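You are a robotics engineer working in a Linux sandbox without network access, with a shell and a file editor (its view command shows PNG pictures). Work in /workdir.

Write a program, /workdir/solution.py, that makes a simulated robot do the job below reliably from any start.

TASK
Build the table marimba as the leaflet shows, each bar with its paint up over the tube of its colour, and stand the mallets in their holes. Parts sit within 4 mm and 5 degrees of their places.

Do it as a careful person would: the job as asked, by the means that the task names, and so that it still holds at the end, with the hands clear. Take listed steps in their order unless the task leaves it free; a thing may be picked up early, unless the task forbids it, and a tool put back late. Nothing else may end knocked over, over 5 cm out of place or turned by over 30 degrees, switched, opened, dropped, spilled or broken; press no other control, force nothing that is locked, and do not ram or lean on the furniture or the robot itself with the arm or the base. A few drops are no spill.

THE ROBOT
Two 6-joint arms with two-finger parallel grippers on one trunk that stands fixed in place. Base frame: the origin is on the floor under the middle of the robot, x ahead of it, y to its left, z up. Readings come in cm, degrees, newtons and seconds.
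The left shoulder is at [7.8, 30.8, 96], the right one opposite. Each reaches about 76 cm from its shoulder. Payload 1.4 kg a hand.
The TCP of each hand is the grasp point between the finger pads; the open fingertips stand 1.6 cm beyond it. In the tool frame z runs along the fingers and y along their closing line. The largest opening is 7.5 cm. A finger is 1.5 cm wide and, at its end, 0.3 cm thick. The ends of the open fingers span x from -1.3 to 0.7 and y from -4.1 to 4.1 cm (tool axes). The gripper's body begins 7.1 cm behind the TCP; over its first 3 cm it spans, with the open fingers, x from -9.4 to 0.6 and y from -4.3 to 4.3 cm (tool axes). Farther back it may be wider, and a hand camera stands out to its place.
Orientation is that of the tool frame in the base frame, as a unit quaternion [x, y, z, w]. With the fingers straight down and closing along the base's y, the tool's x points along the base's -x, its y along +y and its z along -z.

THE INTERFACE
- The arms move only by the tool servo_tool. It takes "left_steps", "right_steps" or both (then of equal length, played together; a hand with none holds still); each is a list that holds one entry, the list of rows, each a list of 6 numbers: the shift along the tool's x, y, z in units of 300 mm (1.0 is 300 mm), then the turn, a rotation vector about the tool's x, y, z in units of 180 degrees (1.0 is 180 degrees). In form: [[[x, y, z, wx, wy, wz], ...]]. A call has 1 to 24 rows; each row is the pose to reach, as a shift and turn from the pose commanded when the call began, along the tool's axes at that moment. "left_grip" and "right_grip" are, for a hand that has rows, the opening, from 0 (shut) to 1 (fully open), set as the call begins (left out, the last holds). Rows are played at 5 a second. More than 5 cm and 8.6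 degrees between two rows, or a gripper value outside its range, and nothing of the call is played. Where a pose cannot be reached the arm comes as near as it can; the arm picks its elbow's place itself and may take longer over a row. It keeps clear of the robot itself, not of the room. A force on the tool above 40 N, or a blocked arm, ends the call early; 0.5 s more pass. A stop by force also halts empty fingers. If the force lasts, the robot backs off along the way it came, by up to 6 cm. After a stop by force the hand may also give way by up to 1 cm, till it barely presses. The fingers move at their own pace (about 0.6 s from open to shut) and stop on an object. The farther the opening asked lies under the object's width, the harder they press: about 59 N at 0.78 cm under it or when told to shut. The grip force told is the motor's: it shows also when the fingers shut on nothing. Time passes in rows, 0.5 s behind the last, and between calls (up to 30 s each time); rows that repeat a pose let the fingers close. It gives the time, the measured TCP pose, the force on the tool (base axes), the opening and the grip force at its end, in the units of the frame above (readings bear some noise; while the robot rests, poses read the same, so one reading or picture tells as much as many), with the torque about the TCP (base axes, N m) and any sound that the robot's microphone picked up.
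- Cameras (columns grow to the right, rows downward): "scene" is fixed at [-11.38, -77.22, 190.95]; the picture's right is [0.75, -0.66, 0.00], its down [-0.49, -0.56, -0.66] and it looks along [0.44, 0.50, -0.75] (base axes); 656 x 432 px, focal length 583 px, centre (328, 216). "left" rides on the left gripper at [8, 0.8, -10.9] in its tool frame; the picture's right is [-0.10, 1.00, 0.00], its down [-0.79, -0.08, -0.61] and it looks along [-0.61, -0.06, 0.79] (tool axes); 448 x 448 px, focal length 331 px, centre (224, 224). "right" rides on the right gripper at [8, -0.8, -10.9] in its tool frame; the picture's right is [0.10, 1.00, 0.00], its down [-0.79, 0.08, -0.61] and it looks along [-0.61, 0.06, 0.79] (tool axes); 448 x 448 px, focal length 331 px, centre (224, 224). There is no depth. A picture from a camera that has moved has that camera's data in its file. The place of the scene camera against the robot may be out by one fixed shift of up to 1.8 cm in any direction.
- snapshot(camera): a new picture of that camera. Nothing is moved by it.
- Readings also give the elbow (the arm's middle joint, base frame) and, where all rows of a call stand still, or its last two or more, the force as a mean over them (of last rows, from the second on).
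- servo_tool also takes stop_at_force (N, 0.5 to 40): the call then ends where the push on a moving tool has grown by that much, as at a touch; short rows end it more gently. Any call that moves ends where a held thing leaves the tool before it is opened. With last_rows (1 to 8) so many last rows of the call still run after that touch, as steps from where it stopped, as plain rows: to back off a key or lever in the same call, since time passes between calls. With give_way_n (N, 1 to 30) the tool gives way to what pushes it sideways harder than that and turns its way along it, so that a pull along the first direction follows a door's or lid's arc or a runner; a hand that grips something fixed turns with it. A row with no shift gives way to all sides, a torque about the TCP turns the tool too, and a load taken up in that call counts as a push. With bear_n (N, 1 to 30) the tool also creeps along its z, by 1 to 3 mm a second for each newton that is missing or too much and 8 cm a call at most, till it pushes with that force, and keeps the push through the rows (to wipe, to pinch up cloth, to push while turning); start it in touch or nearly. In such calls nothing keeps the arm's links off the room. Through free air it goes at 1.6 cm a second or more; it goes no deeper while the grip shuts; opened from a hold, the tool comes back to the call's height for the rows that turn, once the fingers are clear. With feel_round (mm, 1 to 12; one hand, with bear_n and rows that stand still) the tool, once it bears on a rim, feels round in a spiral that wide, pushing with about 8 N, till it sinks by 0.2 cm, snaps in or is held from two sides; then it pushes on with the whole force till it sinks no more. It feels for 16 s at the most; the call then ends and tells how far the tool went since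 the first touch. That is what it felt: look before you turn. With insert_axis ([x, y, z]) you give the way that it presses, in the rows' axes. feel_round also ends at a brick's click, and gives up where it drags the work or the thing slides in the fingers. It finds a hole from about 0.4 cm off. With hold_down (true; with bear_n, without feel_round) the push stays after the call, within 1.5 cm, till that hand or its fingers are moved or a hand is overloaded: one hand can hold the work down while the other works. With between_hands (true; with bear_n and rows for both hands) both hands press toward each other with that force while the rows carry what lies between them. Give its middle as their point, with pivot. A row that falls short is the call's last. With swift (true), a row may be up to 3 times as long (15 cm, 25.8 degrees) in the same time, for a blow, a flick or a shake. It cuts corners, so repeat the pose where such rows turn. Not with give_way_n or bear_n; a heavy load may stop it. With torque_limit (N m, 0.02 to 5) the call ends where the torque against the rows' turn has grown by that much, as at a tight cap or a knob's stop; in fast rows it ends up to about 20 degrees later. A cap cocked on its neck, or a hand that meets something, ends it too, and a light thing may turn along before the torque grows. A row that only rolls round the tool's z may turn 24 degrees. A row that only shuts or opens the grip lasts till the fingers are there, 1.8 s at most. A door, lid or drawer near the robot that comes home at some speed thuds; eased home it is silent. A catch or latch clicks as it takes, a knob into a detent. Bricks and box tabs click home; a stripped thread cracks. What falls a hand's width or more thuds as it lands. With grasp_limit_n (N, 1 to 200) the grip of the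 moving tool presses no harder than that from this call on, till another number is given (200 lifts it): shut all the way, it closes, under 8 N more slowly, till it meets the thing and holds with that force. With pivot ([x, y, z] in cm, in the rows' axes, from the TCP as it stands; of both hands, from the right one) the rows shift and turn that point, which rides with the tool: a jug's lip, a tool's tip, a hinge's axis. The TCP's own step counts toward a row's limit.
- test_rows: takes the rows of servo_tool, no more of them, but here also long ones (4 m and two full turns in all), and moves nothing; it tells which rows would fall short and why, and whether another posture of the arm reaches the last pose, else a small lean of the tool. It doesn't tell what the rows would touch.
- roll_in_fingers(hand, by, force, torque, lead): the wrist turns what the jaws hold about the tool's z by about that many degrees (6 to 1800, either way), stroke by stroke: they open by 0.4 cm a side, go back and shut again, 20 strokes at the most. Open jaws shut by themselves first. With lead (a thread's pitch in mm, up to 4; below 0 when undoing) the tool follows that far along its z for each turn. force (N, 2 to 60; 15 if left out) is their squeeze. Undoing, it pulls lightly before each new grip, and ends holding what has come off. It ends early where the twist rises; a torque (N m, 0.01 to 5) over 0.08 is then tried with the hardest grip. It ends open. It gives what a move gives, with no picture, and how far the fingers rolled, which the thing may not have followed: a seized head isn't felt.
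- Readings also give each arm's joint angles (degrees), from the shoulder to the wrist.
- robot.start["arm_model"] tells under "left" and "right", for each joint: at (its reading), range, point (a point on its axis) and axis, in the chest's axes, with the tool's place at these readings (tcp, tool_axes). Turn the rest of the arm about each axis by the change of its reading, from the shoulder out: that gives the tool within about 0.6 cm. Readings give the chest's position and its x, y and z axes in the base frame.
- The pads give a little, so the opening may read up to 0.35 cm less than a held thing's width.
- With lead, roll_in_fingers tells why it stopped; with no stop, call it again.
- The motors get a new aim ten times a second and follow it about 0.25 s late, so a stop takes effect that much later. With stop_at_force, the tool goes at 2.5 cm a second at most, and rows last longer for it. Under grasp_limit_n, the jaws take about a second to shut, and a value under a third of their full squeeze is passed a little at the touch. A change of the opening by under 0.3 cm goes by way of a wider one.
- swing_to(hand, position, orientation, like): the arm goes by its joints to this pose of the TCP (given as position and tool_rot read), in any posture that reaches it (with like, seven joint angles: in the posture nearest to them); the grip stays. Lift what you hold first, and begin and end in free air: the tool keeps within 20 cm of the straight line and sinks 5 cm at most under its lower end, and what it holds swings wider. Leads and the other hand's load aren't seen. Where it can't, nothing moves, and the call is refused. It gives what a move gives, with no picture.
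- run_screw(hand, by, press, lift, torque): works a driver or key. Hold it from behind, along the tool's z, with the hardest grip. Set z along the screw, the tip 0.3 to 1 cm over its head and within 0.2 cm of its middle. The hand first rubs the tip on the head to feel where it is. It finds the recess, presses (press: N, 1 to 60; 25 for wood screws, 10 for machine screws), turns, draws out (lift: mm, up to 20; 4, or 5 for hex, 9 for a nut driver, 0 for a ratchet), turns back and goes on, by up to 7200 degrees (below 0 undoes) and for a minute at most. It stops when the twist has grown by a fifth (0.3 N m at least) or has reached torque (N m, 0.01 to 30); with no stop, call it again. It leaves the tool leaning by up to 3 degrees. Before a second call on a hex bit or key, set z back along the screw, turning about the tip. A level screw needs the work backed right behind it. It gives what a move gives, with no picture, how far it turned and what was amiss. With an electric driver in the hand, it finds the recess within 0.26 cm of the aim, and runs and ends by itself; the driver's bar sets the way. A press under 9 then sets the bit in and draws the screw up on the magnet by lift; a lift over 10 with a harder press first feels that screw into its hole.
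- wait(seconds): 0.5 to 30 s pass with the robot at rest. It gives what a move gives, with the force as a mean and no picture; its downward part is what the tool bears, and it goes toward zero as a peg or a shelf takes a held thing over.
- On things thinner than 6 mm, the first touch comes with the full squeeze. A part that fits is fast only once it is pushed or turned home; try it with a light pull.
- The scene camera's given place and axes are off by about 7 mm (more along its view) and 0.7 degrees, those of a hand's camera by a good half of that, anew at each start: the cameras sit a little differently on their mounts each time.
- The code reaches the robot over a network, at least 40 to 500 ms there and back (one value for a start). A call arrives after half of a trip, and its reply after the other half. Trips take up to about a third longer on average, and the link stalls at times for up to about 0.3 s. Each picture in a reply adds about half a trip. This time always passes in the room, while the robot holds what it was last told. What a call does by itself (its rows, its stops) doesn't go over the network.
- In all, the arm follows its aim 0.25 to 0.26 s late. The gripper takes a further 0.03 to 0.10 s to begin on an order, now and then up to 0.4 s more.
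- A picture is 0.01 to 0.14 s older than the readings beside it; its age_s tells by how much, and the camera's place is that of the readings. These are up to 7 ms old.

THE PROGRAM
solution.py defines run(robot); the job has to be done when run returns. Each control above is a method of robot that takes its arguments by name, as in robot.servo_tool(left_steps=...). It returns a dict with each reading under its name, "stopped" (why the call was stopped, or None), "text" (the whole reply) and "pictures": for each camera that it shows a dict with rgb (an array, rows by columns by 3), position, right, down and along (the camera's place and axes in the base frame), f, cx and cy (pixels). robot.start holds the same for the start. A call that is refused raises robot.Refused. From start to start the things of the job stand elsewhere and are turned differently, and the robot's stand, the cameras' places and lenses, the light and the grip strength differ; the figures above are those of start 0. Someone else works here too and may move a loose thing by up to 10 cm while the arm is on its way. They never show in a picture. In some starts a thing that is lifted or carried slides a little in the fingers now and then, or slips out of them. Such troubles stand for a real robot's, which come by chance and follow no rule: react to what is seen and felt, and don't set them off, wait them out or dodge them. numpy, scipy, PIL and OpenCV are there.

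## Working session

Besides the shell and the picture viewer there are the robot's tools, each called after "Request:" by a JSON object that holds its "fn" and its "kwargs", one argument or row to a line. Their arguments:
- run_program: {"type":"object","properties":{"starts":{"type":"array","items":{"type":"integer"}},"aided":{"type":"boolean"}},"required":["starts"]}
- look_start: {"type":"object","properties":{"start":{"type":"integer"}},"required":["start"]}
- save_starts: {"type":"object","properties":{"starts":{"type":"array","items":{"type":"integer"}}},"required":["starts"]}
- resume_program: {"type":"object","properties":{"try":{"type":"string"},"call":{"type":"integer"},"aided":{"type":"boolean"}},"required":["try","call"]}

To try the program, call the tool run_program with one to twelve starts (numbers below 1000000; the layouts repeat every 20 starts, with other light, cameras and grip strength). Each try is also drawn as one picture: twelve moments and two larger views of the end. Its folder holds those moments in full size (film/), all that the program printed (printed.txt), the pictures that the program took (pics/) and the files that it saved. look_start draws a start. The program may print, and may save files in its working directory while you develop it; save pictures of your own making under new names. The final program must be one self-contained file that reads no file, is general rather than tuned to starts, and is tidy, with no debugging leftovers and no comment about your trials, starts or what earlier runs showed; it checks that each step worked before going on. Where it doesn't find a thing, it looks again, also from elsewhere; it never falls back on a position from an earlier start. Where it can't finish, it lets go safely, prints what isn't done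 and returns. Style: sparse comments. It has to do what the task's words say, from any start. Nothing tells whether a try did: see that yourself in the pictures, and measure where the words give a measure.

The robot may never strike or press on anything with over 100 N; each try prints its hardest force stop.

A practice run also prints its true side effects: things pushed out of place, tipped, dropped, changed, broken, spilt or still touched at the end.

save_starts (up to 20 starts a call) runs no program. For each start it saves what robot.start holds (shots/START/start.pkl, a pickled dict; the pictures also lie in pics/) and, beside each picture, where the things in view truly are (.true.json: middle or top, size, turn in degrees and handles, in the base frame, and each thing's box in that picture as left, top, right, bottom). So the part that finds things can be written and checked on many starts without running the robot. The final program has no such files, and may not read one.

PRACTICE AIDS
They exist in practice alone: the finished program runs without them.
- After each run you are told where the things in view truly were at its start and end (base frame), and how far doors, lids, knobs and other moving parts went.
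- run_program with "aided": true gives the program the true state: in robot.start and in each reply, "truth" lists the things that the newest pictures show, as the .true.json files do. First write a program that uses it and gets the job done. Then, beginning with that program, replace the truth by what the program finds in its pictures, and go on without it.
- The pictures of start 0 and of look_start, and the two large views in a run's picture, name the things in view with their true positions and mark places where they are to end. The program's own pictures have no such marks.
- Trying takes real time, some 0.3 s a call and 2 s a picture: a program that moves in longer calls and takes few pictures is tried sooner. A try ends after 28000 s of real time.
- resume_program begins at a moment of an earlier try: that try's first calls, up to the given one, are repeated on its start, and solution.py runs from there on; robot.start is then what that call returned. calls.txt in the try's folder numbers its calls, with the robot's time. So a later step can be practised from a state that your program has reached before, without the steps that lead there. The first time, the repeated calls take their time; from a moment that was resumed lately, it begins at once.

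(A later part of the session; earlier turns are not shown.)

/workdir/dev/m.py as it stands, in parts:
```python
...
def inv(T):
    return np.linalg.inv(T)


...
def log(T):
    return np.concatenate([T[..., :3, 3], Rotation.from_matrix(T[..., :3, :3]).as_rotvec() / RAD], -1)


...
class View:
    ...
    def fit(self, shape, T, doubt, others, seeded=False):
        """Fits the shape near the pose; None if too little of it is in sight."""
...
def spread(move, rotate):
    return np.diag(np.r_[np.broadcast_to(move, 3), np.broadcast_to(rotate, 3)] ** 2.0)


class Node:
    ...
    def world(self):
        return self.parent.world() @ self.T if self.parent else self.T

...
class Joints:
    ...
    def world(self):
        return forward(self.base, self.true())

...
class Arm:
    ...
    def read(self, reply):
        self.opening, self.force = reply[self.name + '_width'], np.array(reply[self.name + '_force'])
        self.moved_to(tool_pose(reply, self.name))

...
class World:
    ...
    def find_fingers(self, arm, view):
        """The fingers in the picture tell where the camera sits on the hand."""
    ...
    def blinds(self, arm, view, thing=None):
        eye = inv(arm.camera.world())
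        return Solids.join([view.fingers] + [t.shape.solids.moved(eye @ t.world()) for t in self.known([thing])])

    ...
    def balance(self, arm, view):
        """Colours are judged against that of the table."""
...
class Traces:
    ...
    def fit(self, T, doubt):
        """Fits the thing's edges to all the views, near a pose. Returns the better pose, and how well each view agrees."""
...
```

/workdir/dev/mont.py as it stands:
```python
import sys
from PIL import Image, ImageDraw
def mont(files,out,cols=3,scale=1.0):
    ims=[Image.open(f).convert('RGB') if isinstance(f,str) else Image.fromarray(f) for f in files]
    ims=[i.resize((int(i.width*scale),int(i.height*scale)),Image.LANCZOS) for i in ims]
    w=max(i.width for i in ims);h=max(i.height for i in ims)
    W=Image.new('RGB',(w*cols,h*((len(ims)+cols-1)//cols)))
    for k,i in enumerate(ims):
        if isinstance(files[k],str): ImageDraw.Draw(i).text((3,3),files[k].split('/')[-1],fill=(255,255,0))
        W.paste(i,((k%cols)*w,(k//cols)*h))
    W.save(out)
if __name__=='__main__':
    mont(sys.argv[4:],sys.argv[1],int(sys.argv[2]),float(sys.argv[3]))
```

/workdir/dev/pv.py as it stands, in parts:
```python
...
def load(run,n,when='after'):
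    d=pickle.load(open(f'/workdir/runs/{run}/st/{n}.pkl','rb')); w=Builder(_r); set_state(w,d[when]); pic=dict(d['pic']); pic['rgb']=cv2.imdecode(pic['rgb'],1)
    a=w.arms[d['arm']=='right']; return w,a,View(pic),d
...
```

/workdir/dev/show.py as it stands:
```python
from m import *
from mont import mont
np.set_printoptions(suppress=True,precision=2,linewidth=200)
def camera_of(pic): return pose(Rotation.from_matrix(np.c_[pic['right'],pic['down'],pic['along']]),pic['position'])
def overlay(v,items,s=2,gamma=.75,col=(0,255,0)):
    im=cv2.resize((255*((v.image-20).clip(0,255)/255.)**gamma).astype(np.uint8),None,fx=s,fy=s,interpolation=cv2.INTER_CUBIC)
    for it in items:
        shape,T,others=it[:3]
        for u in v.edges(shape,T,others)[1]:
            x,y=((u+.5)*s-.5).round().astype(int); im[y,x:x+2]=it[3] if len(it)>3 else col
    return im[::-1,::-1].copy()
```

View /workdir/tmp/a.png

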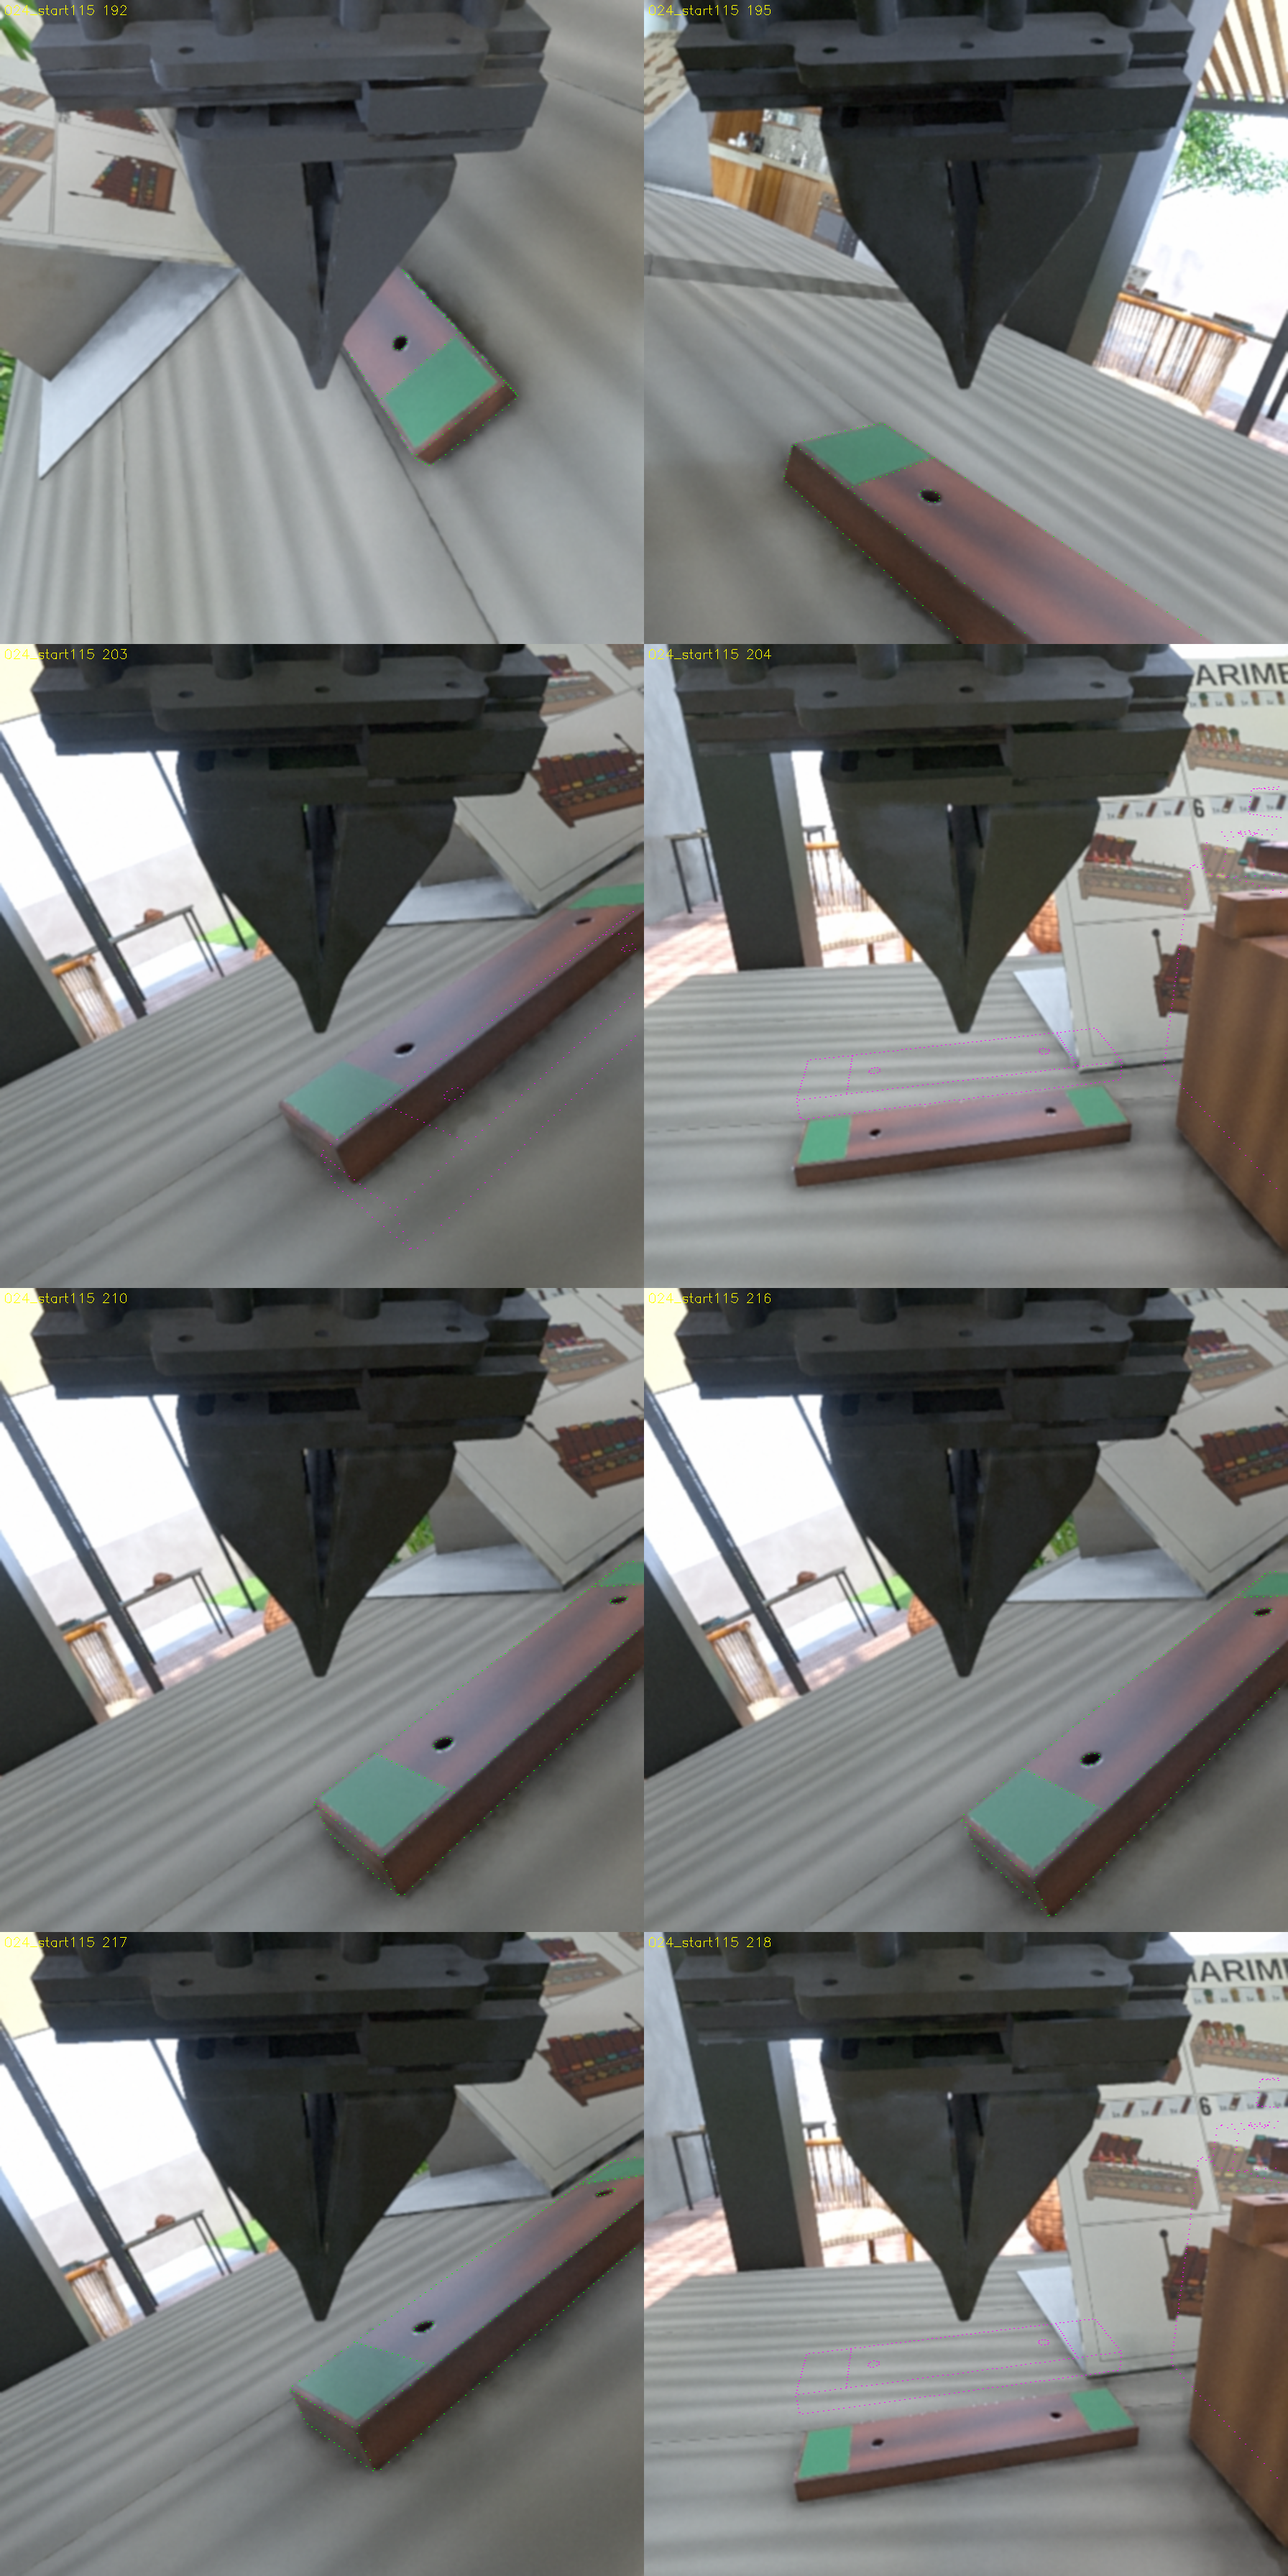

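```bash
cd /workdir/dev; cat pv.py | head -30; cat src/c_view.py | sed -n 1,161p
```

```text
"""pv.py RUN n n n [-r]: overlays of logged pictures (-r: digest again with the current code)"""
import sys,pickle,time,glob
exec(open('/workdir/dev/m.py').read()); exec(open('/workdir/dev/hooks.py').read()); DEV['offline']=True
from mont import mont
from show import overlay
class R: pass
_r=R(); _r.start=pickle.load(open('/workdir/shots/0/start.pkl','rb'))
import builtins
def say(*a): print(*a)
def load(run,n,when='after'):
    d=pickle.load(open(f'/workdir/runs/{run}/st/{n}.pkl','rb')); w=Builder(_r); set_state(w,d[when]); pic=dict(d['pic']); pic['rgb']=cv2.imdecode(pic['rgb'],1)
    a=w.arms[d['arm']=='right']; return w,a,View(pic),d
def picture(run,n,redo=False,s=2):
    w,a,v,d=load(run,n,'before' if redo else 'after')
    if redo:
        t0=time.time(); seen=w.digest(a,v,[w.things[i] for i in d['wanted']]); print(n,f'{time.time()-t0:.1f}s',fits_text(w,v,seen))
    else: seen=[(w.things+w.rail_ends)[i] for i in d['seen']]; a.fingers_seen=99; w.find_fingers(a,v)
    eye=inv(a.camera.world())
    im=overlay(v,[(t.shape,eye@t.world(),w.blinds(a,v,t),(0,255,0) if t in seen else (255,0,255)) for t in w.known()],s)
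    cv2.putText(im,f'{run} {n}',(5,20),0,.6,(255,255,0),1); return im
if __name__=='__main__':
    redo='-r' in sys.argv; s=1 if '-s' in sys.argv else 2; ims=[]
    for x in sys.argv[1:]:
        if '_start' in x: run=x
        elif x[0]!='-': ims.append(picture(run,int(x),redo,s))
    mont(ims,'/workdir/tmp/a.png',4 if s==1 else 2,1)

# ---------------------------------------------------------------- pictures

# hue and its spread; the range of saturation; the range of saturation plus brightness against the table (logarithms)
COLOURS = {
    'red': (4, 11, 0.3, 9, 0.5, 9), 'orange': (33, 8, 0.4, 9, 0.85, 9), 'yellow': (55, 8, 0.45, 9, 0.85, 9),
    'green': (145, 20, 0.25, 9, 0.1, 9), 'teal': (180, 11, 0.35, 9, 0.3, 9), 'blue': (207, 11, 0.3, 9, 0, 9),
    'purple': (275, 24, 0.22, 9, -0.2, 9), 'white': (0, 999, -1, 0.3, 0.38, 9), 'felt': (138, 20, 0.18, 9, -0.6, 0.6),
    'wood': (25, 11, 0.22, 0.9, -0.2, 0.95), 'rosewood': (-5, 25, 0.03, 0.5, -0.5, 0.7), 'bamboo': (49, 10, 0.22, 0.9, -1.5, 1.5),
    'beech': (42, 8, 0.22, 0.7, 0.1, 1.1), 'rubber': (0, 999, -1, 0.28, -9, -0.15),
}

Fit = namedtuple('Fit', 'twist doubt length edges spots colour paint surprise')


def strength(change):
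    grey = change.mean(-1)
    return np.sqrt(grey ** 2 + 4 * ((change - grey[..., None]) ** 2).mean(-1))


class View:
    """One picture, with the maps of edges and colours that shapes are matched against."""

    def __init__(self, picture):
        self.f, self.centre = picture['f'], np.array([picture['cx'], picture['cy']]) - 0.5
        self.image = cv2.GaussianBlur(picture['rgb'].astype(np.float32) + 20, (0, 0), 0.6)
        self.size = np.array(self.image.shape[1::-1])
        self.free = np.ones(self.image.shape[:2], np.uint8)
        self.tint, self.maps = np.zeros(3, np.float32), {}

    def project(self, points):
        return points[..., :2] / np.maximum(points[..., 2:], 0.5) * self.f + self.centre

    def rays(self, pixels):
        return np.c_[(pixels - self.centre) / self.f, np.ones(len(pixels))]

    def shows(self, points, border=4):
        pixels = self.project(points)
        return (points[..., Z] > 2) & (pixels > border).all(-1) & (pixels < self.size - 1 - border).all(-1)

    def index(self, points):
        x, y = np.moveaxis(np.clip(self.project(points) + 0.5, 0, self.size - 1).astype(int), -1, 0)
        return y, x

    def cover(self, points):
        cv2.fillConvexPoly(self.free, cv2.convexHull(self.project(points).astype(np.int32)), 0)

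    def neutral(self, chart):
        chart = chart * self.free
        chart[..., [0, -1], :] = chart[..., [0, -1]] = 0
        return chart

    def colour(self, name, grow=0):
        """From -1 to 1: how much each pixel, or the best one near it, looks like the colour."""
        if grow:
            if (name, grow) not in self.maps:
                self.maps[name, grow] = cv2.dilate(cv2.erode(self.colour(name), np.ones((2, 2))), np.ones((2 * grow + 2,) * 2))
            return self.maps[name, grow]
        if 'hue' not in self.maps:
            r, g, b = cv2.split(np.log(self.image) - self.tint)
            u, v = r - (g + b) / 2, (g - b) * 0.866
            self.maps['hue'] = np.arctan2(v, u) / RAD, np.hypot(u, v), np.hypot(u, v) + np.maximum(np.maximum(r, g), b)
        if name not in self.maps:
            (hue, sat, glow), (mean, spread, s0, s1, l0, l1) = self.maps['hue'], COLOURS[name]
            room = np.minimum(2 * (1.25 - abs((hue - mean + 180) % 360 - 180) / spread), np.minimum(glow - l0, l1 - glow) / 0.12)
            self.maps[name] = self.neutral(np.clip(np.minimum(room, np.minimum(sat - s0, s1 - sat) / 0.07), -1, 1).astype(np.float32))
        return self.maps[name]

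    def ridges(self, blur):
        """Edges in eight directions, smeared, less their surroundings."""
        if 'edges' not in self.maps:
            r, g, b = cv2.split(np.log(self.image))
            slopes = [(cv2.Sobel(c, -1, 1, 0) / 8, cv2.Sobel(c, -1, 0, 1) / 8) for c in ((r + g + b) / 3, (r - b) * 0.8, (r + b - 2 * g) * 0.5)]
            xx, xy, yy = (sum(s[i] * s[j] for s in slopes) for i, j in ((0, 0), (0, 1), (1, 1)))
            across = [np.sqrt(abs(xx * c * c + xy * (2 * c * s) + yy * s * s)) for c, s, _ in ring(1, 0, 16)[:8].tolist()]
            self.maps['edges'] = [np.clip((across[k] - 1.2 * across[k - 4]) / 0.06, 0, 1) * self.free for k in range(8)]
        if blur not in self.maps:
            wide = [cv2.GaussianBlur(cv2.dilate(e, np.ones((2 * blur + 1,) * 2)), (0, 0), blur) for e in self.maps['edges']]
            self.maps[blur] = self.neutral(np.array([w - 0.7 * cv2.blur(w, (14 * blur + 1,) * 2) for w in wide]))
        return self.maps[blur]

    def edges(self, shape, T, others):
        """The shape's edge points in sight: places on it, pixels, normals in the picture, weights."""
        points, steps = shape.outline(inv(T)[:3, 3])
        seen = place(T, points)
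        i = np.nonzero(self.shows(seen))[0]
        i = i[~Solids.join([others, shape.solids.moved(T)]).hide(seen[i])]
        pixels = self.project(seen[i])
        along = (self.project(place(T, points[i] + steps[i] / 100)) - pixels) * 100
        return points[i], pixels, unit(along[:, ::-1] * [1, -1]), np.minimum(norm(along) / 4, 1)

    def spots(self, shape, T, others):
        seen = place(T, shape.spots)
        i = np.nonzero(self.shows(seen))[0]
        return i[~Solids.join([others, shape.solids.moved(T)]).hide(seen[i])]

    def colour_score(self, shape, spots, poses, grow=0):
        """The sum of the spots' likeness to their colours, for each pose."""
        score = np.zeros(len(poses))
        for name in set(shape.colours[spots]):
            score += self.colour(name, grow)[self.index(place(poses, shape.spots[spots][shape.colours[spots] == name]))].sum(1)
        return score

    def match(self, pixels, normals, reach):
        """The way along each normal to the likeliest edge, and that edge's strength."""
        k = np.arange(-reach - 0.5, reach + 0.6, 0.5)
        line = pixels[:, None] + k[:, None] * normals[:, None]
        strip = sum(cv2.remap(self.image, (line + side * normals[:, None, ::-1] * [1, -1]).astype(np.float32), None,
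                              cv2.INTER_LINEAR, borderMode=cv2.BORDER_REPLICATE) for side in (-1.2, 0, 1.2))
        g, k = strength((strip[:, 2:] - strip[:, :-2]) / strip.mean(1, keepdims=True)), k[1:-1]
        peaks = np.where((g[:, 1:-1] >= g[:, 2:]) & (g[:, 1:-1] > g[:, :-2]), g[:, 1:-1], 0)
        j = 1 + (np.minimum(peaks, 0.15 + 0.2 * peaks) * np.exp(-(k[1:-1] / reach) ** 2)).argmax(1)
        i = np.arange(len(pixels))
        left, middle, right = g[i, j - 1], g[i, j], g[i, j + 1]
        return k[j] + np.clip((left - right) / np.minimum(left - 2 * middle + right, -1e-6), -1, 1) / 4, peaks[i, j - 1]

    def slopes(self, T, points, normals):
        """How far each edge point moves along its normal for a small twist of the pose."""
        seen = place(T, points)
        pull = np.c_[normals, -(normals * seen[:, :2]).sum(1) / seen[:, Z]] * self.f / seen[:, 2:] @ T[:3, :3]
        return np.c_[pull, np.cross(points, pull) * RAD]

    def search(self, shape, T, doubt, others, seeded):
        """The twist of the pose, within the doubt, that lays the shape best on the edges and colours."""
        points, _, normals, weights = self.edges(shape, T, others)
        if weights.sum() < 8:
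            return np.zeros(6)
        slopes = self.slopes(T, points, normals) * np.sqrt(weights / weights.sum())[:, None]
        root = np.linalg.cholesky(np.linalg.inv(np.linalg.inv(doubt) + seeded * slopes.T @ slopes / 12))
        reach = np.linalg.norm(slopes @ root)
        i = np.searchsorted(np.cumsum(weights), (np.arange(140) + 0.5) / 140 * weights.sum())
        points, ways = points[i], np.round(np.arctan2(normals[i, 1], normals[i, 0]) / np.pi * 8).astype(int) % 8
        spots = self.spots(shape, T, others)
        best, scale, count = np.zeros((1, 6)), 1.0, 1200 if reach > 5 else 360
        while reach * scale > 0.7:
            tries = np.r_[best, np.repeat(best, count // len(best), 0) + RANDOM.normal(size=(count, 6)) * scale * 1.2]
            poses = T @ exp(tries @ root.T)
            score = 60 * self.ridges(3 if reach * scale > 5 else 1)[(ways, *self.index(place(poses, points)))].mean(1)
            score += self.colour_score(shape, spots, poses) * min(1, 16 / max(len(spots), 1)) - (tries ** 2).sum(1) / 2
            best, scale, count = tries[np.argsort(-score)[:20]], scale * 0.55, 360
        return root @ best[0]

    def fit(self, shape, T, doubt, others, seeded=False):
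        """Fits the shape near the pose; None if too little of it is in sight."""
        twist, trust = self.search(shape, T, doubt, others, seeded), np.linalg.inv(doubt)
        for reach in (4, 3, 2):
            now = T @ exp(twist)
            points, pixels, normals, weights = self.edges(shape, now, others)
            if weights.sum() < 8:
                return None
            gaps, peaks = self.match(pixels, normals, reach)
            slopes, step = self.slopes(now, points, normals), np.zeros(6)
            for _ in range(5):
                w = weights * np.minimum(peaks / 0.1, 1) / (1 + ((gaps - slopes @ step) * 3 / reach) ** 2) ** 2
                known = slopes.T @ (slopes * w[:, None]) + trust
                step = np.linalg.solve(known, slopes.T @ (w * gaps) - trust @ twist)
            twist = log(exp(twist) @ exp(step))
        hits = weights * np.minimum(peaks / 0.08, 1) * (abs(gaps - slopes @ step) < 0.8)
        spots = self.spots(shape, now, others)
        likeness = [self.colour_score(shape, s, now[None])[0] / max(len(s), 2) for s in (spots, spots[shape.colours[spots] == shape.colours[:1]])]
        return Fit(twist, np.linalg.inv(known), weights.sum(), hits.sum() / weights.sum(), len(spots), *likeness, twist @ trust @ twist)
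```

```bash
cd /workdir/dev; sed -n '/^\[440 /,/^\[503 /p' ../runs/024_start115/log.txt | grep -E 'PIC|mv ' | cut -c1-330
```

```text
[440 t=701] PIC 188 left at [63.37 16.33 91.74] corr [-0.03 -0.01 -0.    0.03  0.05  0.  ] 0.2s +frame 69 e0.91 c0.0/0.0/0 s0 | +red bar 135 e0.82 c0.8/1.0/16 s0 | +yellow bar 133 e0.90 c0.7/1.0/9 s0 | +rail 37 e0.58 c0.9/0.8/3 s1 | +orange tube 24 e0.87 c0.6/0.6/4 s1 | +yellow tube 44 e0.74 c-0.2/-0.3/9 s0 | +rail 109 e0.93 c1.
[441 t=703] mv left n=2 to [63.53 16.26 91.59] err [-0.12  0.03 -0.23] dq [ 0.07 -0.12  0.6  -0.22 -0.27 -0.01] last [-0.01  0.14 -0.03 -0.22 -0.03 -0.06] F [-2.4  1.1 -1.1] w 3.49 
[442 t=703] PIC 189 left at [63.43 16.31 91.47] corr [-0.09  0.   -0.07  0.01 -0.03  0.  ] 0.2s +frame 72 e0.90 c0.0/0.0/0 s2 | +red bar 135 e0.82 c0.8/0.9/16 s0 | +yellow bar 132 e0.90 c0.8/1.0/9 s1 | +rail 39 e0.68 c1.0/1.0/4 s1 | +orange tube 26 e0.91 c0.6/0.6/4 s0 | +yellow tube 46 e0.78 c-0.4/-0.5/9 s0 | +rail 110 e0.93 c1.
[443 t=705] mv left n=4 to [63.53 16.26 90.84] err [-0.03  0.09 -0.27] dq [ 0.08  0.19  0.14 -0.07 -0.01 -0.04] last [-0.02  0.05  0.22 -0.28  0.04  0.  ] F [ 1.3 -0.2 -0.4] w 3.49 
[444 t=707] mv left n=2 to [63.53 16.26 90.74] err [-0.14  0.06 -0.34] dq [-0.02  0.03  0.55 -0.18  0.12 -0.06] last [-0.04 -0.1   0.05 -0.08  0.01  0.03] F [ 3.4 -0.4 -1.2] w 3.49 
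[445 t=707] PIC 190 left at [63.37 16.33 90.23] corr [0.07 0.03 0.11 0.03 0.02 0.03] 0.2s +frame 74 e0.97 c0.0/0.0/0 s1 | +red bar 135 e0.84 c0.9/1.0/16 s0 | +yellow bar 128 e0.88 c0.9/0.8/9 s1 | +rail 77 e0.76 c1.0/1.0/7 s2 | +orange tube 31 e0.97 c0.6/0.9/6 s1 | +yellow tube 41 e0.76 c-0.3/-0.5/9 s1 | +rail 104 e0.88 c1.0/1.0/
[446 t=709] mv left n=2 to [63.54 16.27 90.12] err [-0.1   0.06 -0.24] dq [-0.    0.03  0.35 -0.09  0.09 -0.13] last [ 0.02  0.06  0.1  -0.36 -0.11 -0.01] F [-0.6  1.3 -0.8] w 3.49 
[448 t=712] mv left n=3 to [61.89 16.17 92.4 ] err [ 0.04 -0.23  0.66] dq [-0.3  -0.57 -0.11 -0.08  0.31 -0.09] last [-0.2  -1.38  0.76  0.66  0.12  0.17] F [ 1.8 -0.2 -1. ] w 4.39 
[449 t=712] PIC 191 left at [61.9  15.91 93.05] corr [ 0.01 -0.02 -0.03  0.02 -0.07  0.02] 0.2s +frame 82 e0.96 c0.0/0.0/0 s1 | +red bar 134 e0.88 c0.9/1.0/12 s4 | +yellow bar 146 e0.92 c0.9/1.0/10 s0 | +rail 71 e0.73 c1.0/1.0/4 s0 | +orange tube 61 e0.97 c-0.1/-0.1/12 s1 | +yellow tube 42 e0.83 c-0.5/-0.6/8 s0 | +rail 155 e0.93
[451 t=725] mv left n=24 to [72.54 39.58 79.91] err [-0.03  0.22 -0.29] dq [ 0.21  0.48 -0.4   0.1  -0.04 -0.16] last [-0.    2.73 -2.33 -0.4   0.    0.  ] F [ 0.  -0.7 -1.2] w 0.0 
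[452 t=725] PIC 192 left at [72.41 39.77 79.49] corr [-0.08 -0.14  0.06 -0.02  0.01  0.01] 0.1s +green bar 128 e0.87 c1.0/1.0/6 s2
[453 t=727] mv left n=4 to [72.83 39.79 77.8 ] err [0.21 0.1  0.34] dq [ 0.03 -0.74  1.37 -1.66  0.14 -0.  ] last [ 0.01  0.77 -0.76 -0.   -0.06 -0.08] F [-2.6 -0.2  0.4] w 0.0 
[454 t=727] PIC 193 left at [72.97 39.87 78.19] corr [-0.08  0.01 -0.08 -0.01 -0.01  0.02] 0.1s +green bar 95 e0.77 c1.0/1.0/6 s2
[455 t=729] mv left n=5 to [72.87 39.83 76.39] err [-0.04  0.01  0.27] dq [ 0.02 -0.67  0.8  -0.23  0.   -0.13] last [-0.    0.43 -0.33  0.04 -0.01  0.  ] F [-2.8 -0.3  0.9] w 0.0 
[456 t=731] mv left n=2 to [72.86 39.83 76.39] err [-0.11  0.04  0.04] dq [ 0.11 -0.33  0.47  0.04 -0.24  0.02] last [-0.01  0.3  -0.32  0.07 -0.    0.07] F [-2.8 -1.2  1.3] w 0.0 
[457 t=735] mv left n=18 to [63.01 37.19 76.37] err [-0.38 -0.05 -0.57] dq [ 0.05  0.55 -0.82  2.03 -0.18  0.12] last [-0.31 -0.8   1.68 -0.95  0.17  0.26] F [ 1.7  1.4 -0.8] w 0.0 
[458 t=737] mv left n=6 to [62.91 37.12 80.35] err [-0.01 -0.09  0.16] dq [-0.15 -0.19 -0.23  0.61  0.2  -0.  ] last [ 0.   -1.03 -0.24  1.27  0.    0.  ] F [ 0.1  0.1 -0.1] w 0.0 
[459 t=742] mv left n=18 to [59.1  31.76 85.2 ] err [0.08 0.02 0.11] dq [ 0.03  0.19 -0.59  0.36 -0.11 -0.25] last [-0.15  0.26 -1.15  1.31  0.41  3.2 ] F [-1.4  0.4 -0.6] w 0.0 
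[460 t=742] PIC 194 left at [59.11 31.66 85.5 ] corr [ 0.   -0.08 -0.2  -0.06 -0.13 -0.01] 0.2s +frame 124 e0.96 c0.0/0.0/0 s1 | +red bar 26 e0.90 c0.2/0.2/1 s2 | +rail 35 e0.69 c0.0/0.0/0 s1 | ?+green bar 173 e0.89 c1.0/1.0/15 s0
[461 t=751] mv left n=10 to [72.26 39.9  79.95] err [-0.26  0.   -0.55] dq [ 0.1   0.36  0.08  0.34 -0.26  0.05] last [ 0.35  1.04 -0.83 -1.51  0.58  2.24] F [-2.7  0.  -0.1] w 0.0 
[462 t=751] PIC 195 left at [71.81 39.81 79.53] corr [ 0.05  0.   -0.23 -0.06  0.11  0.07] 0.1s +green bar 141 e0.86 c1.0/1.0/9 s5
[463 t=754] mv left n=5 to [72.72 40.1  77.93] err [0.11 0.06 0.12] dq [ 0.01 -0.1   0.15 -0.39  0.13  0.26] last [ 0.01  0.9  -1.21  0.15  0.02 -0.05] F [-3.7 -1.7  0.1] w 0.0 
[464 t=754] PIC 196 left at [72.45 40.14 78.09] corr [ 0.1   0.23 -0.3   0.15 -0.1  -0.05] 0.1s +green bar 152 e0.85 c0.9/0.9/9 s25
[466 t=757] mv left n=3 to [72.34 40.22 80.46] err [-2.06 -0.17 -2.72] dq [ 0.18 -1.86  7.45 -0.75 -0.23 -0.07] last [-0.   -0.35 -1.31  1.66  0.    0.  ] F [-16.1  -2.6  -0.7] w 0.99 
[467 t=760] mv left n=9 to [62.07 33.64 83.51] err [ 0.13 -0.31  0.59] dq [-0.31  0.31 -2.04  2.01  0.12  0.57] last [-0.33 -1.52  1.81  0.28 -0.67 -2.62] F [3.6 0.5 0.3] w 0.0 
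[468 t=760] PIC 197 left at [62.13 33.31 84.11] corr [ 0.  0.  0. -0. -0. -0.] 0.1s -frame 68 e0.20 c0.0/0.0/0 s1 | -red bar 17 e0.39 c0.0/0.0/0 s1 | -green bar 208 e0.23 c-1.0/-1.0/16 s0 | -rail 36 e0.39 c0.3/0.3/5 s4
[469 t=764] mv left n=13 to [30.03 41.97 99.92] err [-0.06  0.13  0.35] dq [ 0.53 -0.81 -0.02 -0.14 -0.46 -0.4 ] last [ 0.94 -1.98  1.36  1.92 -0.   -0.45] F [0.9 0.7 1.1] w 0.0 
[470 t=767] mv left n=11 to [57.1  41.96 88.24] err [ 0.2  -0.13  0.06] dq [-0.2  -0.37  0.71 -1.12  0.09  0.38] last [-0.48  2.08 -1.5  -1.76 -1.05 -1.55] F [-0.9 -0.9 -0.5] w 0.0 
[471 t=767] PIC 198 left at [57.31 41.83 88.45] corr [-0.12  0.01 -0.12  0.03  0.12 -0.09] 1.1s +frame 123 e0.93 c0.0/0.0/0 s1 | +red bar 65 e0.93 c-0.6/0.0/3 s1 | +red tube 46 e0.82 c-1.0/-1.0/13 s0 | +orange tube 26 e0.87 c0.0/0.2/7 s0 | +yellow bar 26 e0.83 c-1.0/0.0/2 s0 | +rail 72 e0.80 c-0.4/-0.4/6 s1 | ?-green bar 22 e1.0
[472 t=772] mv left n=11 to [29.92 41.97 99.91] err [ 0.07 -0.12  0.22] dq [-0.14 -0.54 -0.01 -0.12 -0.22  0.23] last [ 0.44 -1.91  1.39  1.71  1.    1.44] F [1.4 0.1 0.2] w 0.0 
[473 t=776] mv right n=14 to [ 55.35 -13.    96.99] err [ 0.62  0.24 -0.23] dq [-0.03  2.05 -3.12  0.59  0.19  0.18] last [ 1.59  1.45 -1.87 -0.44 -0.11 -0.63] F [1.9 0.2 0.5] w 0.0 
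[474 t=776] PIC 199 right at [ 55.87 -12.73  96.8 ] corr [ 0.05  0.   -0.06  0.09 -0.13 -0.15] 1.9s +frame 519 e0.94 c0.9/0.8/30 s1 | +rail 343 e0.88 c-0.0/-0.6/16 s1 | +white tube 30 e0.98 c0.7/0.7/7 s0 | +purple tube 36 e0.84 c0.3/0.4/8 s0 | +blue tube 37 e0.94 c0.5/0.6/10 s0 | +teal tube 44 e0.96 c0.2/0.6/13 s0 | +yellow bar 
[475 t=780] mv right n=6 to [41.36 -8.99 94.98] err [-0.21  0.2   0.19] dq [ 0.32 -0.29  0.06  0.15  0.17 -0.04] last [ 1.04 -0.95  2.01  1.36  0.32 -0.44] F [2.9 0.6 1.1] w 0.0 
[476 t=780] PIC 200 right at [41.21 -8.99 95.14] corr [-0.03 -0.22  0.06  0.37 -0.2   0.08] 2.2s +frame 392 e0.92 c0.7/0.8/28 s5 | +mallet 36 e0.89 c0.8/0.0/6 s1 | +rest 47 e0.79 c1.0/1.0/2 s6 | +rail 57 e0.96 c0.3/0.3/6 s0 | +mallet 37 e0.87 c0.8/0.0/7 s0 | +rest 93 e0.59 c1.0/1.0/3 s0 | +rail 15 e0.99 c0.5/0.5/2 s0 | +blue bar
[477 t=786] mv right n=13 to [ 30.04 -41.82 100.03] err [ 0.19 -0.12  0.38] dq [-0.14 -0.16 -0.82  0.19  0.13  0.08] last [-2.81 -1.69  1.89 -0.09  0.02  1.08] F [ 1.6 -0.3  0.7] w 0.0 
[478 t=790] mv left n=14 to [64.05 31.69 82.59] err [0.34 0.07 0.02] dq [ 0.07  0.14 -0.08 -0.83 -0.03 -0.05] last [-1.    2.17 -1.71 -1.6   0.37  1.03] F [-1.7 -0.1 -1. ] w 0.0 
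[479 t=790] PIC 201 left at [64.26 31.62 82.79] corr [ 0.01 -0.08 -0.2   0.11  0.07  0.04] 0.1s +frame 67 e0.94 c0.0/0.0/0 s1 | +green bar 236 e0.90 c0.9/1.0/16 s0
[480 t=793] mv left n=9 to [63.67 37.66 81.17] err [0.05 0.08 0.17] dq [ 0.12 -0.21  0.13 -0.2  -0.16  0.09] last [ 0.7  -0.26  0.88 -0.85 -1.95 -2.84] F [ 1.7  0.8 -0.2] w 0.0 
[481 t=793] PIC 202 left at [63.69 37.68 81.33] corr [-0.04 -0.08  0.04  0.04  0.11 -0.06] 0.1s +frame 62 e0.89 c0.0/0.0/0 s1 | +green bar 223 e0.84 c0.9/0.9/16 s1 | +red bar 18 e0.99 c-0.2/0.0/1 s1 | +rail 25 e0.87 c0.0/0.0/0 s2
[482 t=803] mv left n=5 to [72.16 40.02 80.08] err [ 0.12  0.02 -0.18] dq [ 0.    0.15  0.36 -0.91  0.05  0.15] last [-0.66  2.4  -3.71 -0.24  2.84 -0.21] F [-4.1 -0.2  0.7] w 0.0 
[483 t=803] PIC 203 left at [72.16 40.03 79.73] corr [-0. -0. -0. -0. -0.  0.] 0.1s -green bar 222 e0.32 c0.1/-0.5/13 s7
[485 t=807] mv left n=4 to [72.46 40.05 82.91] err [-0.14 -0.13 -0.2 ] dq [-0.13 -0.38  1.07 -0.44  0.14 -0.04] last [-0.   -0.22 -0.94  1.16  0.    0.  ] F [-1.7 -0.2 -0.8] w 1.0 
[486 t=810] mv left n=7 to [61.14 33.52 83.75] err [0.19 0.   0.66] dq [-0.02 -0.   -1.5   1.4  -0.04 -0.26] last [-0.3  -1.93  2.81  0.47  0.22  2.85] F [2.4 0.4 0.5] w 0.0 
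[487 t=810] PIC 204 left at [61.29 33.5  84.37] corr [ 0.  0.  0.  0. -0.  0.] 0.2s -frame 76 e0.36 c0.0/0.0/0 s12 | -red bar 21 e0.47 c-0.5/-0.5/1 s0 | -green bar 209 e0.34 c-1.0/-1.0/16 s0 | -rail 47 e0.24 c-0.3/-0.3/6 s9
[488 t=814] mv left n=13 to [ 29.99  42.01 100.  ] err [-0.13  0.18  0.33] dq [ 0.35 -0.3  -0.46  0.46  0.14 -0.15] last [ 0.92 -1.82  1.11  2.01  0.01 -0.41] F [1.8 0.7 0.7] w 0.0 
[489 t=817] mv left n=11 to [56.44 41.73 88.27] err [ 0.19 -0.15 -0.29] dq [-0.22  0.62 -0.44 -0.12  0.05  0.28] last [-0.47  1.95 -1.28 -1.87 -1.09 -1.56] F [-3.2 -0.9 -1.2] w 0.0 
[490 t=817] PIC 205 left at [56.63 41.54 88.14] corr [-0.1  -0.02 -0.12  0.02  0.07 -0.13] 1.1s +frame 129 e0.85 c0.0/0.0/0 s1 | +red bar 60 e0.93 c-0.1/0.0/4 s1 | +red tube 44 e0.83 c-1.0/-1.0/13 s0 | +orange tube 38 e0.80 c-0.3/-0.2/11 s0 | +yellow bar 22 e0.90 c-0.6/0.0/3 s0 | -yellow tube 12 e0.74 c-1.0/-1.0/3 s0 | +rail 76 
[491 t=822] mv left n=11 to [29.93 41.99 99.92] err [-0.    0.01  0.24] dq [-0.08 -0.17 -0.39  0.33  0.16 -0.04] last [ 0.44 -1.87  1.29  1.71  1.01  1.45] F [1.2 0.  1.1] w 0.0 
[492 t=825] mv right n=14 to [ 55.29 -13.    97.  ] err [ 0.28  0.14 -0.46] dq [ 0.04  0.62 -0.01 -0.74  0.01 -0.03] last [ 1.57  1.43 -1.84 -0.45 -0.14 -0.61] F [-1.5 -1.2 -1.5] w 0.0 
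[493 t=825] PIC 206 right at [ 55.49 -12.82  96.67] corr [ 0.03  0.01 -0.11  0.07 -0.15 -0.11] 1.6s +frame 531 e0.92 c0.9/0.7/30 s1 | +rail 342 e0.85 c0.0/-0.6/16 s1 | +white tube 29 e0.92 c0.7/0.7/7 s0 | +purple tube 33 e0.89 c0.3/0.5/8 s0 | +blue tube 36 e0.92 c0.2/0.6/11 s0 | +teal tube 43 e0.98 c0.3/0.6/12 s0 | +yellow bar 9
[494 t=830] mv right n=6 to [41.31 -9.02 94.96] err [-0.01  0.04  0.08] dq [-0.07  0.15 -0.41  0.32  0.34  0.16] last [ 1.04 -0.8   1.7   1.49  0.31 -0.42] F [1.3 1.6 0. ] w 0.0 
[495 t=830] PIC 207 right at [41.42 -9.11 94.96] corr [-0.04 -0.21  0.07  0.33 -0.23  0.06] 2.1s +frame 401 e0.92 c0.6/0.9/28 s5 | +mallet 35 e0.89 c0.8/0.0/6 s0 | +rest 43 e0.78 c1.0/1.0/2 s4 | +rail 55 e0.95 c0.3/0.3/6 s0 | +mallet 35 e0.83 c0.8/0.0/7 s0 | +rest 90 e0.63 c1.0/1.0/3 s0 | -rail 14 e0.95 c0.4/0.4/2 s0 | +blue bar
[496 t=836] mv right n=13 to [ 30.02 -41.83 100.02] err [ 0.09 -0.25  0.21] dq [-0.49 -0.08 -0.49 -0.02  0.19  0.18] last [-2.79 -1.71  1.91 -0.09  0.02  1.07] F [ 1.9  0.  -0.2] w 0.0 
[497 t=839] mv left n=14 to [64.05 31.64 82.6 ] err [ 0.01 -0.04 -0.38] dq [-0.01  0.45 -0.04 -0.23 -0.08  0.15] last [-1.    2.15 -1.69 -1.62  0.35  1.04] F [-2.4  0.2  0. ] w 0.0 
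[498 t=839] PIC 208 left at [63.95 31.5  82.4 ] corr [ 0.03 -0.05 -0.21  0.12  0.09  0.08] 0.1s +frame 68 e0.94 c0.0/0.0/0 s1 | +green bar 229 e0.90 c0.9/1.0/16 s0
[499 t=843] mv left n=9 to [63.68 37.58 81.17] err [-0.01 -0.05  0.04] dq [-0.05 -0.24  0.44 -0.44  0.1   0.42] last [ 0.71 -0.29  0.9  -0.9  -1.95 -2.84] F [ 2.   0.8 -0.4] w 0.0 
[500 t=843] PIC 209 left at [63.67 37.43 81.2 ] corr [-0.04 -0.08  0.04  0.04  0.07 -0.05] 0.1s +frame 61 e0.87 c0.0/0.0/0 s1 | +green bar 224 e0.85 c0.9/0.9/16 s2 | +red bar 18 e1.00 c-0.2/0.0/1 s0 | +rail 16 e0.70 c0.0/0.0/0 s1
[501 t=852] mv left n=5 to [72.15 40.03 80.09] err [-0.35 -0.12 -0.99] dq [-0.07 -0.07  2.05 -1.33  0.06  0.14] last [-0.62  2.41 -3.77 -0.18  2.8  -0.27] F [-3.8 -0.3 -0.5] w 0.0 
[502 t=852] PIC 210 left at [72.16 39.95 79.99] corr [-0.05  0.02 -0.14  0.17  0.1  -0.09] 0.1s +green bar 220 e0.80 c1.0/1.0/13 s2
[503 t=855] mv left n=5 to [72.6  40.07 77.97] err [-0.11 -0.08 -0.03] dq [-0.04 -0.24  0.4   0.11 -0.07 -0.03] last [ 0.01  0.76 -0.87  0.14 -0.   -0.04] F [-3.6  0.   0.5] w 0.0 
```

```bash
cd /workdir/dev; python - <<'E'
import pickle,numpy as np
s=pickle.load(open('/workdir/shots/0/start.pkl','rb'))
m=s['arm_model']['left']
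for j in (m['joints'] if isinstance(m,dict) and 'joints' in m else m): print(j)
print(s.keys())
E
ls ../runs/024_start115/film | head -20; ls ../runs/024_start115/pics | sed -n 395,402p; head -c 900 ../runs/024_start115/pics/$(ls ../runs/024_start115/pics | grep json | sed -n 200p)
```

```text
at
range
point
axis
slides
tcp
tool_axes
dict_keys(['stopped', 'text', 't', 'left_position', 'left_tool_rot', 'left_force', 'left_torque', 'left_width', 'left_gripper_force', 'left_joint angles', 'left_elbow', 'right_position', 'right_tool_rot', 'right_force', 'right_torque', 'right_width', 'right_gripper_force', 'right_joint angles', 'right_elbow', 'chest position', 'chest axes', 'pictures', 'arm_model'])
00_0s.png
01_61s.png
02_118s.png
03_167s.png
04_270s.png
05_421s.png
06_643s.png
07_852s.png
08_1054s.png
09_1234s.png
10_1521s.png
11_1781s.png
492_left.json
492_left.png
496_left.json
496_left.png
500_left.json
500_left.png
502_left.json
502_left.png
{"position": [70.31, 48.54, 90.63], "right": [0.6648, -0.3532, 0.6582], "down": [-0.6936, -0.6191, 0.3684], "along": [0.2774, -0.7015, -0.6566], "f": 331.4, "cx": 224.0, "cy": 224.0, "age_s": 0.023}
```

```bash
cd /workdir/dev; python - <<'E'
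import pickle,numpy as np
s=pickle.load(open('/workdir/shots/0/start.pkl','rb'))
m=s['arm_model']['left']
for k in m: print(k,np.round(np.array(m[k],float),2).tolist())
E
python - <<'E'
import cv2,numpy as np
a=[cv2.imread(f'/workdir/runs/024_start115/film/{n}.png') for n in ('07_852s','08_1054s')]
print(a[0].shape)
cv2.imwrite('/workdir/tmp/a.png',np.hstack(a))
E
```

```text
at [-22.53, 6.09, 0.0, 94.75, 78.85, 90.73, -22.28]
range [[-148.0, 173.0], [-88.0, 118.0], [0.0, 0.0], [2.0, 175.0], [-88.0, 88.0], [2.0, 178.0], [-118.0, 118.0]]
point [[6.0, 30.0, -4.09], [7.85, 30.76, 0.0], [7.85, 30.76, 0.0], [10.44, 31.84, 26.25], [33.7, 41.49, 27.54], [37.39, 43.02, 20.16], [33.74, 41.56, 16.61]]
axis [[0.0, 0.0, -1.0], [-0.38, 0.92, 0.0], [0.0, 0.0, 0.0], [-0.38, 0.92, 0.0], [-0.38, 0.92, 0.0], [0.92, 0.38, 0.01], [-0.0, -0.01, 1.0]]
slides [0.0, 0.0, 0.0, 0.0, 0.0, 0.0, 0.0]
tcp [29.34, 41.72, 3.51]
tool_axes [[-1.0, -0.0, -0.0], [-0.0, 1.0, 0.01], [0.0, 0.01, -1.0]]
(400, 640, 3)
```

View /workdir/tmp/a.png

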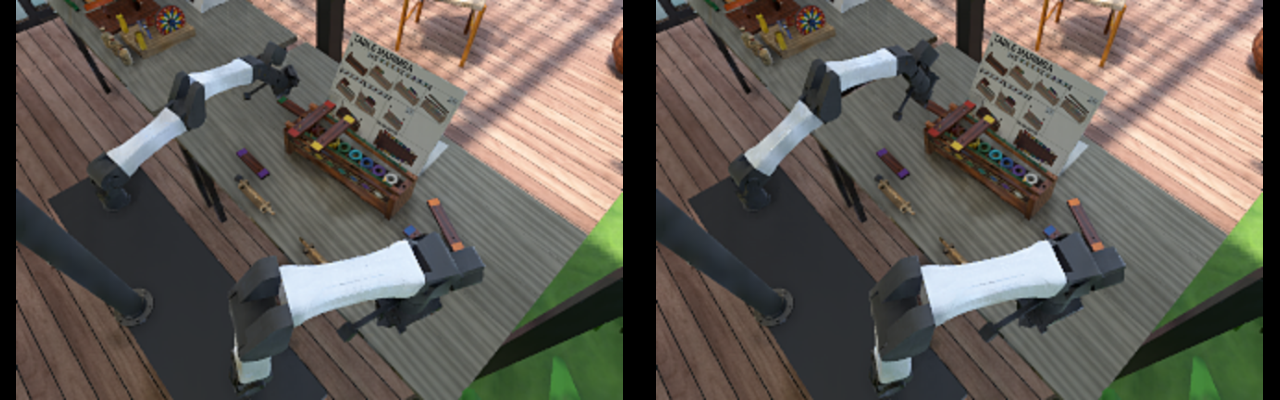

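```bash
cd /workdir/dev; cat > t_m.py <<'E'
exec(open('/workdir/dev/pv.py').read().split("if __name__")[0])
import json
run='024_start115'
for n in map(int,sys.argv[1:]):
    w,a,v,d=load(run,n,'before'); a.fingers_seen=99; w.find_fingers(a,v); w.balance(a,v)
    bar=w.bars[3]; best=None
    q0=a.joints.offset.copy()
    def cost(off):
        a.joints.offset=q0+off; eye=inv(a.camera.world()); s=0
        for t in (bar,w.frame):
            f=v.fit(t.shape,eye@t.world(),spread(.25,.8),w.blinds(a,v,t))
            if f: s+=f.length*(f.edges-.3)
        return s
    res=[]
    for j in (1,2,3,4):
        for o in np.arange(-8,8.1,1.):
            off=np.zeros(6); off[j]=o; res.append((cost(off),j,o))
    print(n,'age',d['pic'].get('age_s'),'q',a.joints.q.round(1),'off',q0.round(1),'hand',log(a.hand.T).round(2),[(round(s),j,o) for s,j,o in sorted(res)[::-1][:5]])
E
python t_m.py 194 196 197 201 203 204 210 218
```

```text
194 age 0.031 q [ 1.1 55.2 37.6 61.9 -0.9 -1.6] off [ 0.7  0.9 -0.7  5.   0.5  1.1] hand [-0. -0. -0. -0.  0.  0.] [(46, 2, np.float64(1.0)), (46, 3, np.float64(0.0)), (43, 4, np.float64(-1.0)), (43, 3, np.float64(-1.0)), (42, 3, np.float64(1.0))]
196 age 0.022 q [ 8.  79.5 16.9 33.8  9.9 39.7] off [ 0.7  0.9 -0.7  5.   0.5  1.1] hand [ 0.04 -0.01 -0.21 -0.06  0.06  0.04] [(90, 3, np.float64(2.0)), (89, 3, np.float64(3.0)), (88, 4, np.float64(0.0)), (88, 2, np.float64(0.0)), (88, 1, np.float64(0.0))]
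197 age 0.038 q [ 2.5 53.1 46.8 45.1 -0.4 -0.6] off [ 0.7  0.9 -0.7  5.   0.5  1.1] hand [ 0.03  0.05 -0.1   0.02 -0.01 -0.  ] [(28, 1, np.float64(2.0)), (21, 2, np.float64(2.0)), (20, 3, np.float64(6.0)), (19, 3, np.float64(4.0)), (16, 4, np.float64(-8.0))]
201 age 0.032 q [-0.5 60.4 36.4 48.4  8.3 14.6] off [ 0.7  0.9 -0.8  5.1  0.5  1.1] hand [-0.   -0.   -0.01  0.    0.01 -0.  ] [(189, 1, np.float64(0.0)), (189, 4, np.float64(0.0)), (189, 4, np.float64(-1.0)), (188, 3, np.float64(1.0)), (187, 3, np.float64(0.0))]
203 age 0.033 q [  6.5  73.6  24.6  31.3  -3.3 -33.8] off [ 0.7  0.9 -0.7  5.1  0.5  1.1] hand [-0.02 -0.04  0.    0.02  0.05 -0.02] [(121, 2, np.float64(1.0)), (120, 2, np.float64(2.0)), (120, 3, np.float64(2.0)), (118, 1, np.float64(1.0)), (118, 2, np.float64(3.0))]
204 age 0.022 q [ 2.8 50.  52.  42.7 -0.8 -1.6] off [ 0.7  0.9 -0.7  5.1  0.5  1.1] hand [-0.   -0.01  0.    0.01  0.01 -0.  ] [(162, 2, np.float64(-3.0)), (161, 2, np.float64(-4.0)), (147, 3, np.float64(-4.0)), (144, 3, np.float64(-5.0)), (142, 1, np.float64(-2.0))]
210 age 0.041 q [  6.4  73.4  24.9  31.   -3.3 -34. ] off [ 0.7  0.9 -0.8  5.1  0.5  1.1] hand [-0.01 -0.03 -0.    0.02  0.03 -0.01] [(110, 2, np.float64(1.0)), (110, 1, np.float64(1.0)), (109, 4, np.float64(0.0)), (109, 3, np.float64(0.0)), (109, 1, np.float64(0.0))]
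218 age 0.023 q [ 2.8 52.  48.2 44.3 -0.6 -1.9] off [ 0.6  0.9 -0.8  5.2  0.5  1.1] hand [ 0.03 -0.05 -0.09  0.04 -0.01  0.  ] [(160, 2, np.float64(-4.0)), (154, 2, np.float64(-3.0)), (148, 2, np.float64(-5.0)), (146, 3, np.float64(-6.0)), (142, 1, np.float64(-3.0))]
```

```bash
cat > /workdir/solution.py <<'E'
import numpy as np, cv2
def run(robot):
    print(robot.start['left_joint angles'], robot.start['left_force'])
    for k in range(10):
        r = robot.snapshot(camera='left'); p = r['pictures']['left']
        cv2.imwrite(f'o{k}.png', p['rgb'][..., ::-1])
        print(k, r.get('t'), p['position'], p['along'], p.get('age_s'))
        if k in (4, 7):
            r = robot.wait(seconds=2); print('wait', r['t'], r['left_joint angles'], r['left_force'])
E
```

```text
(no output)
```

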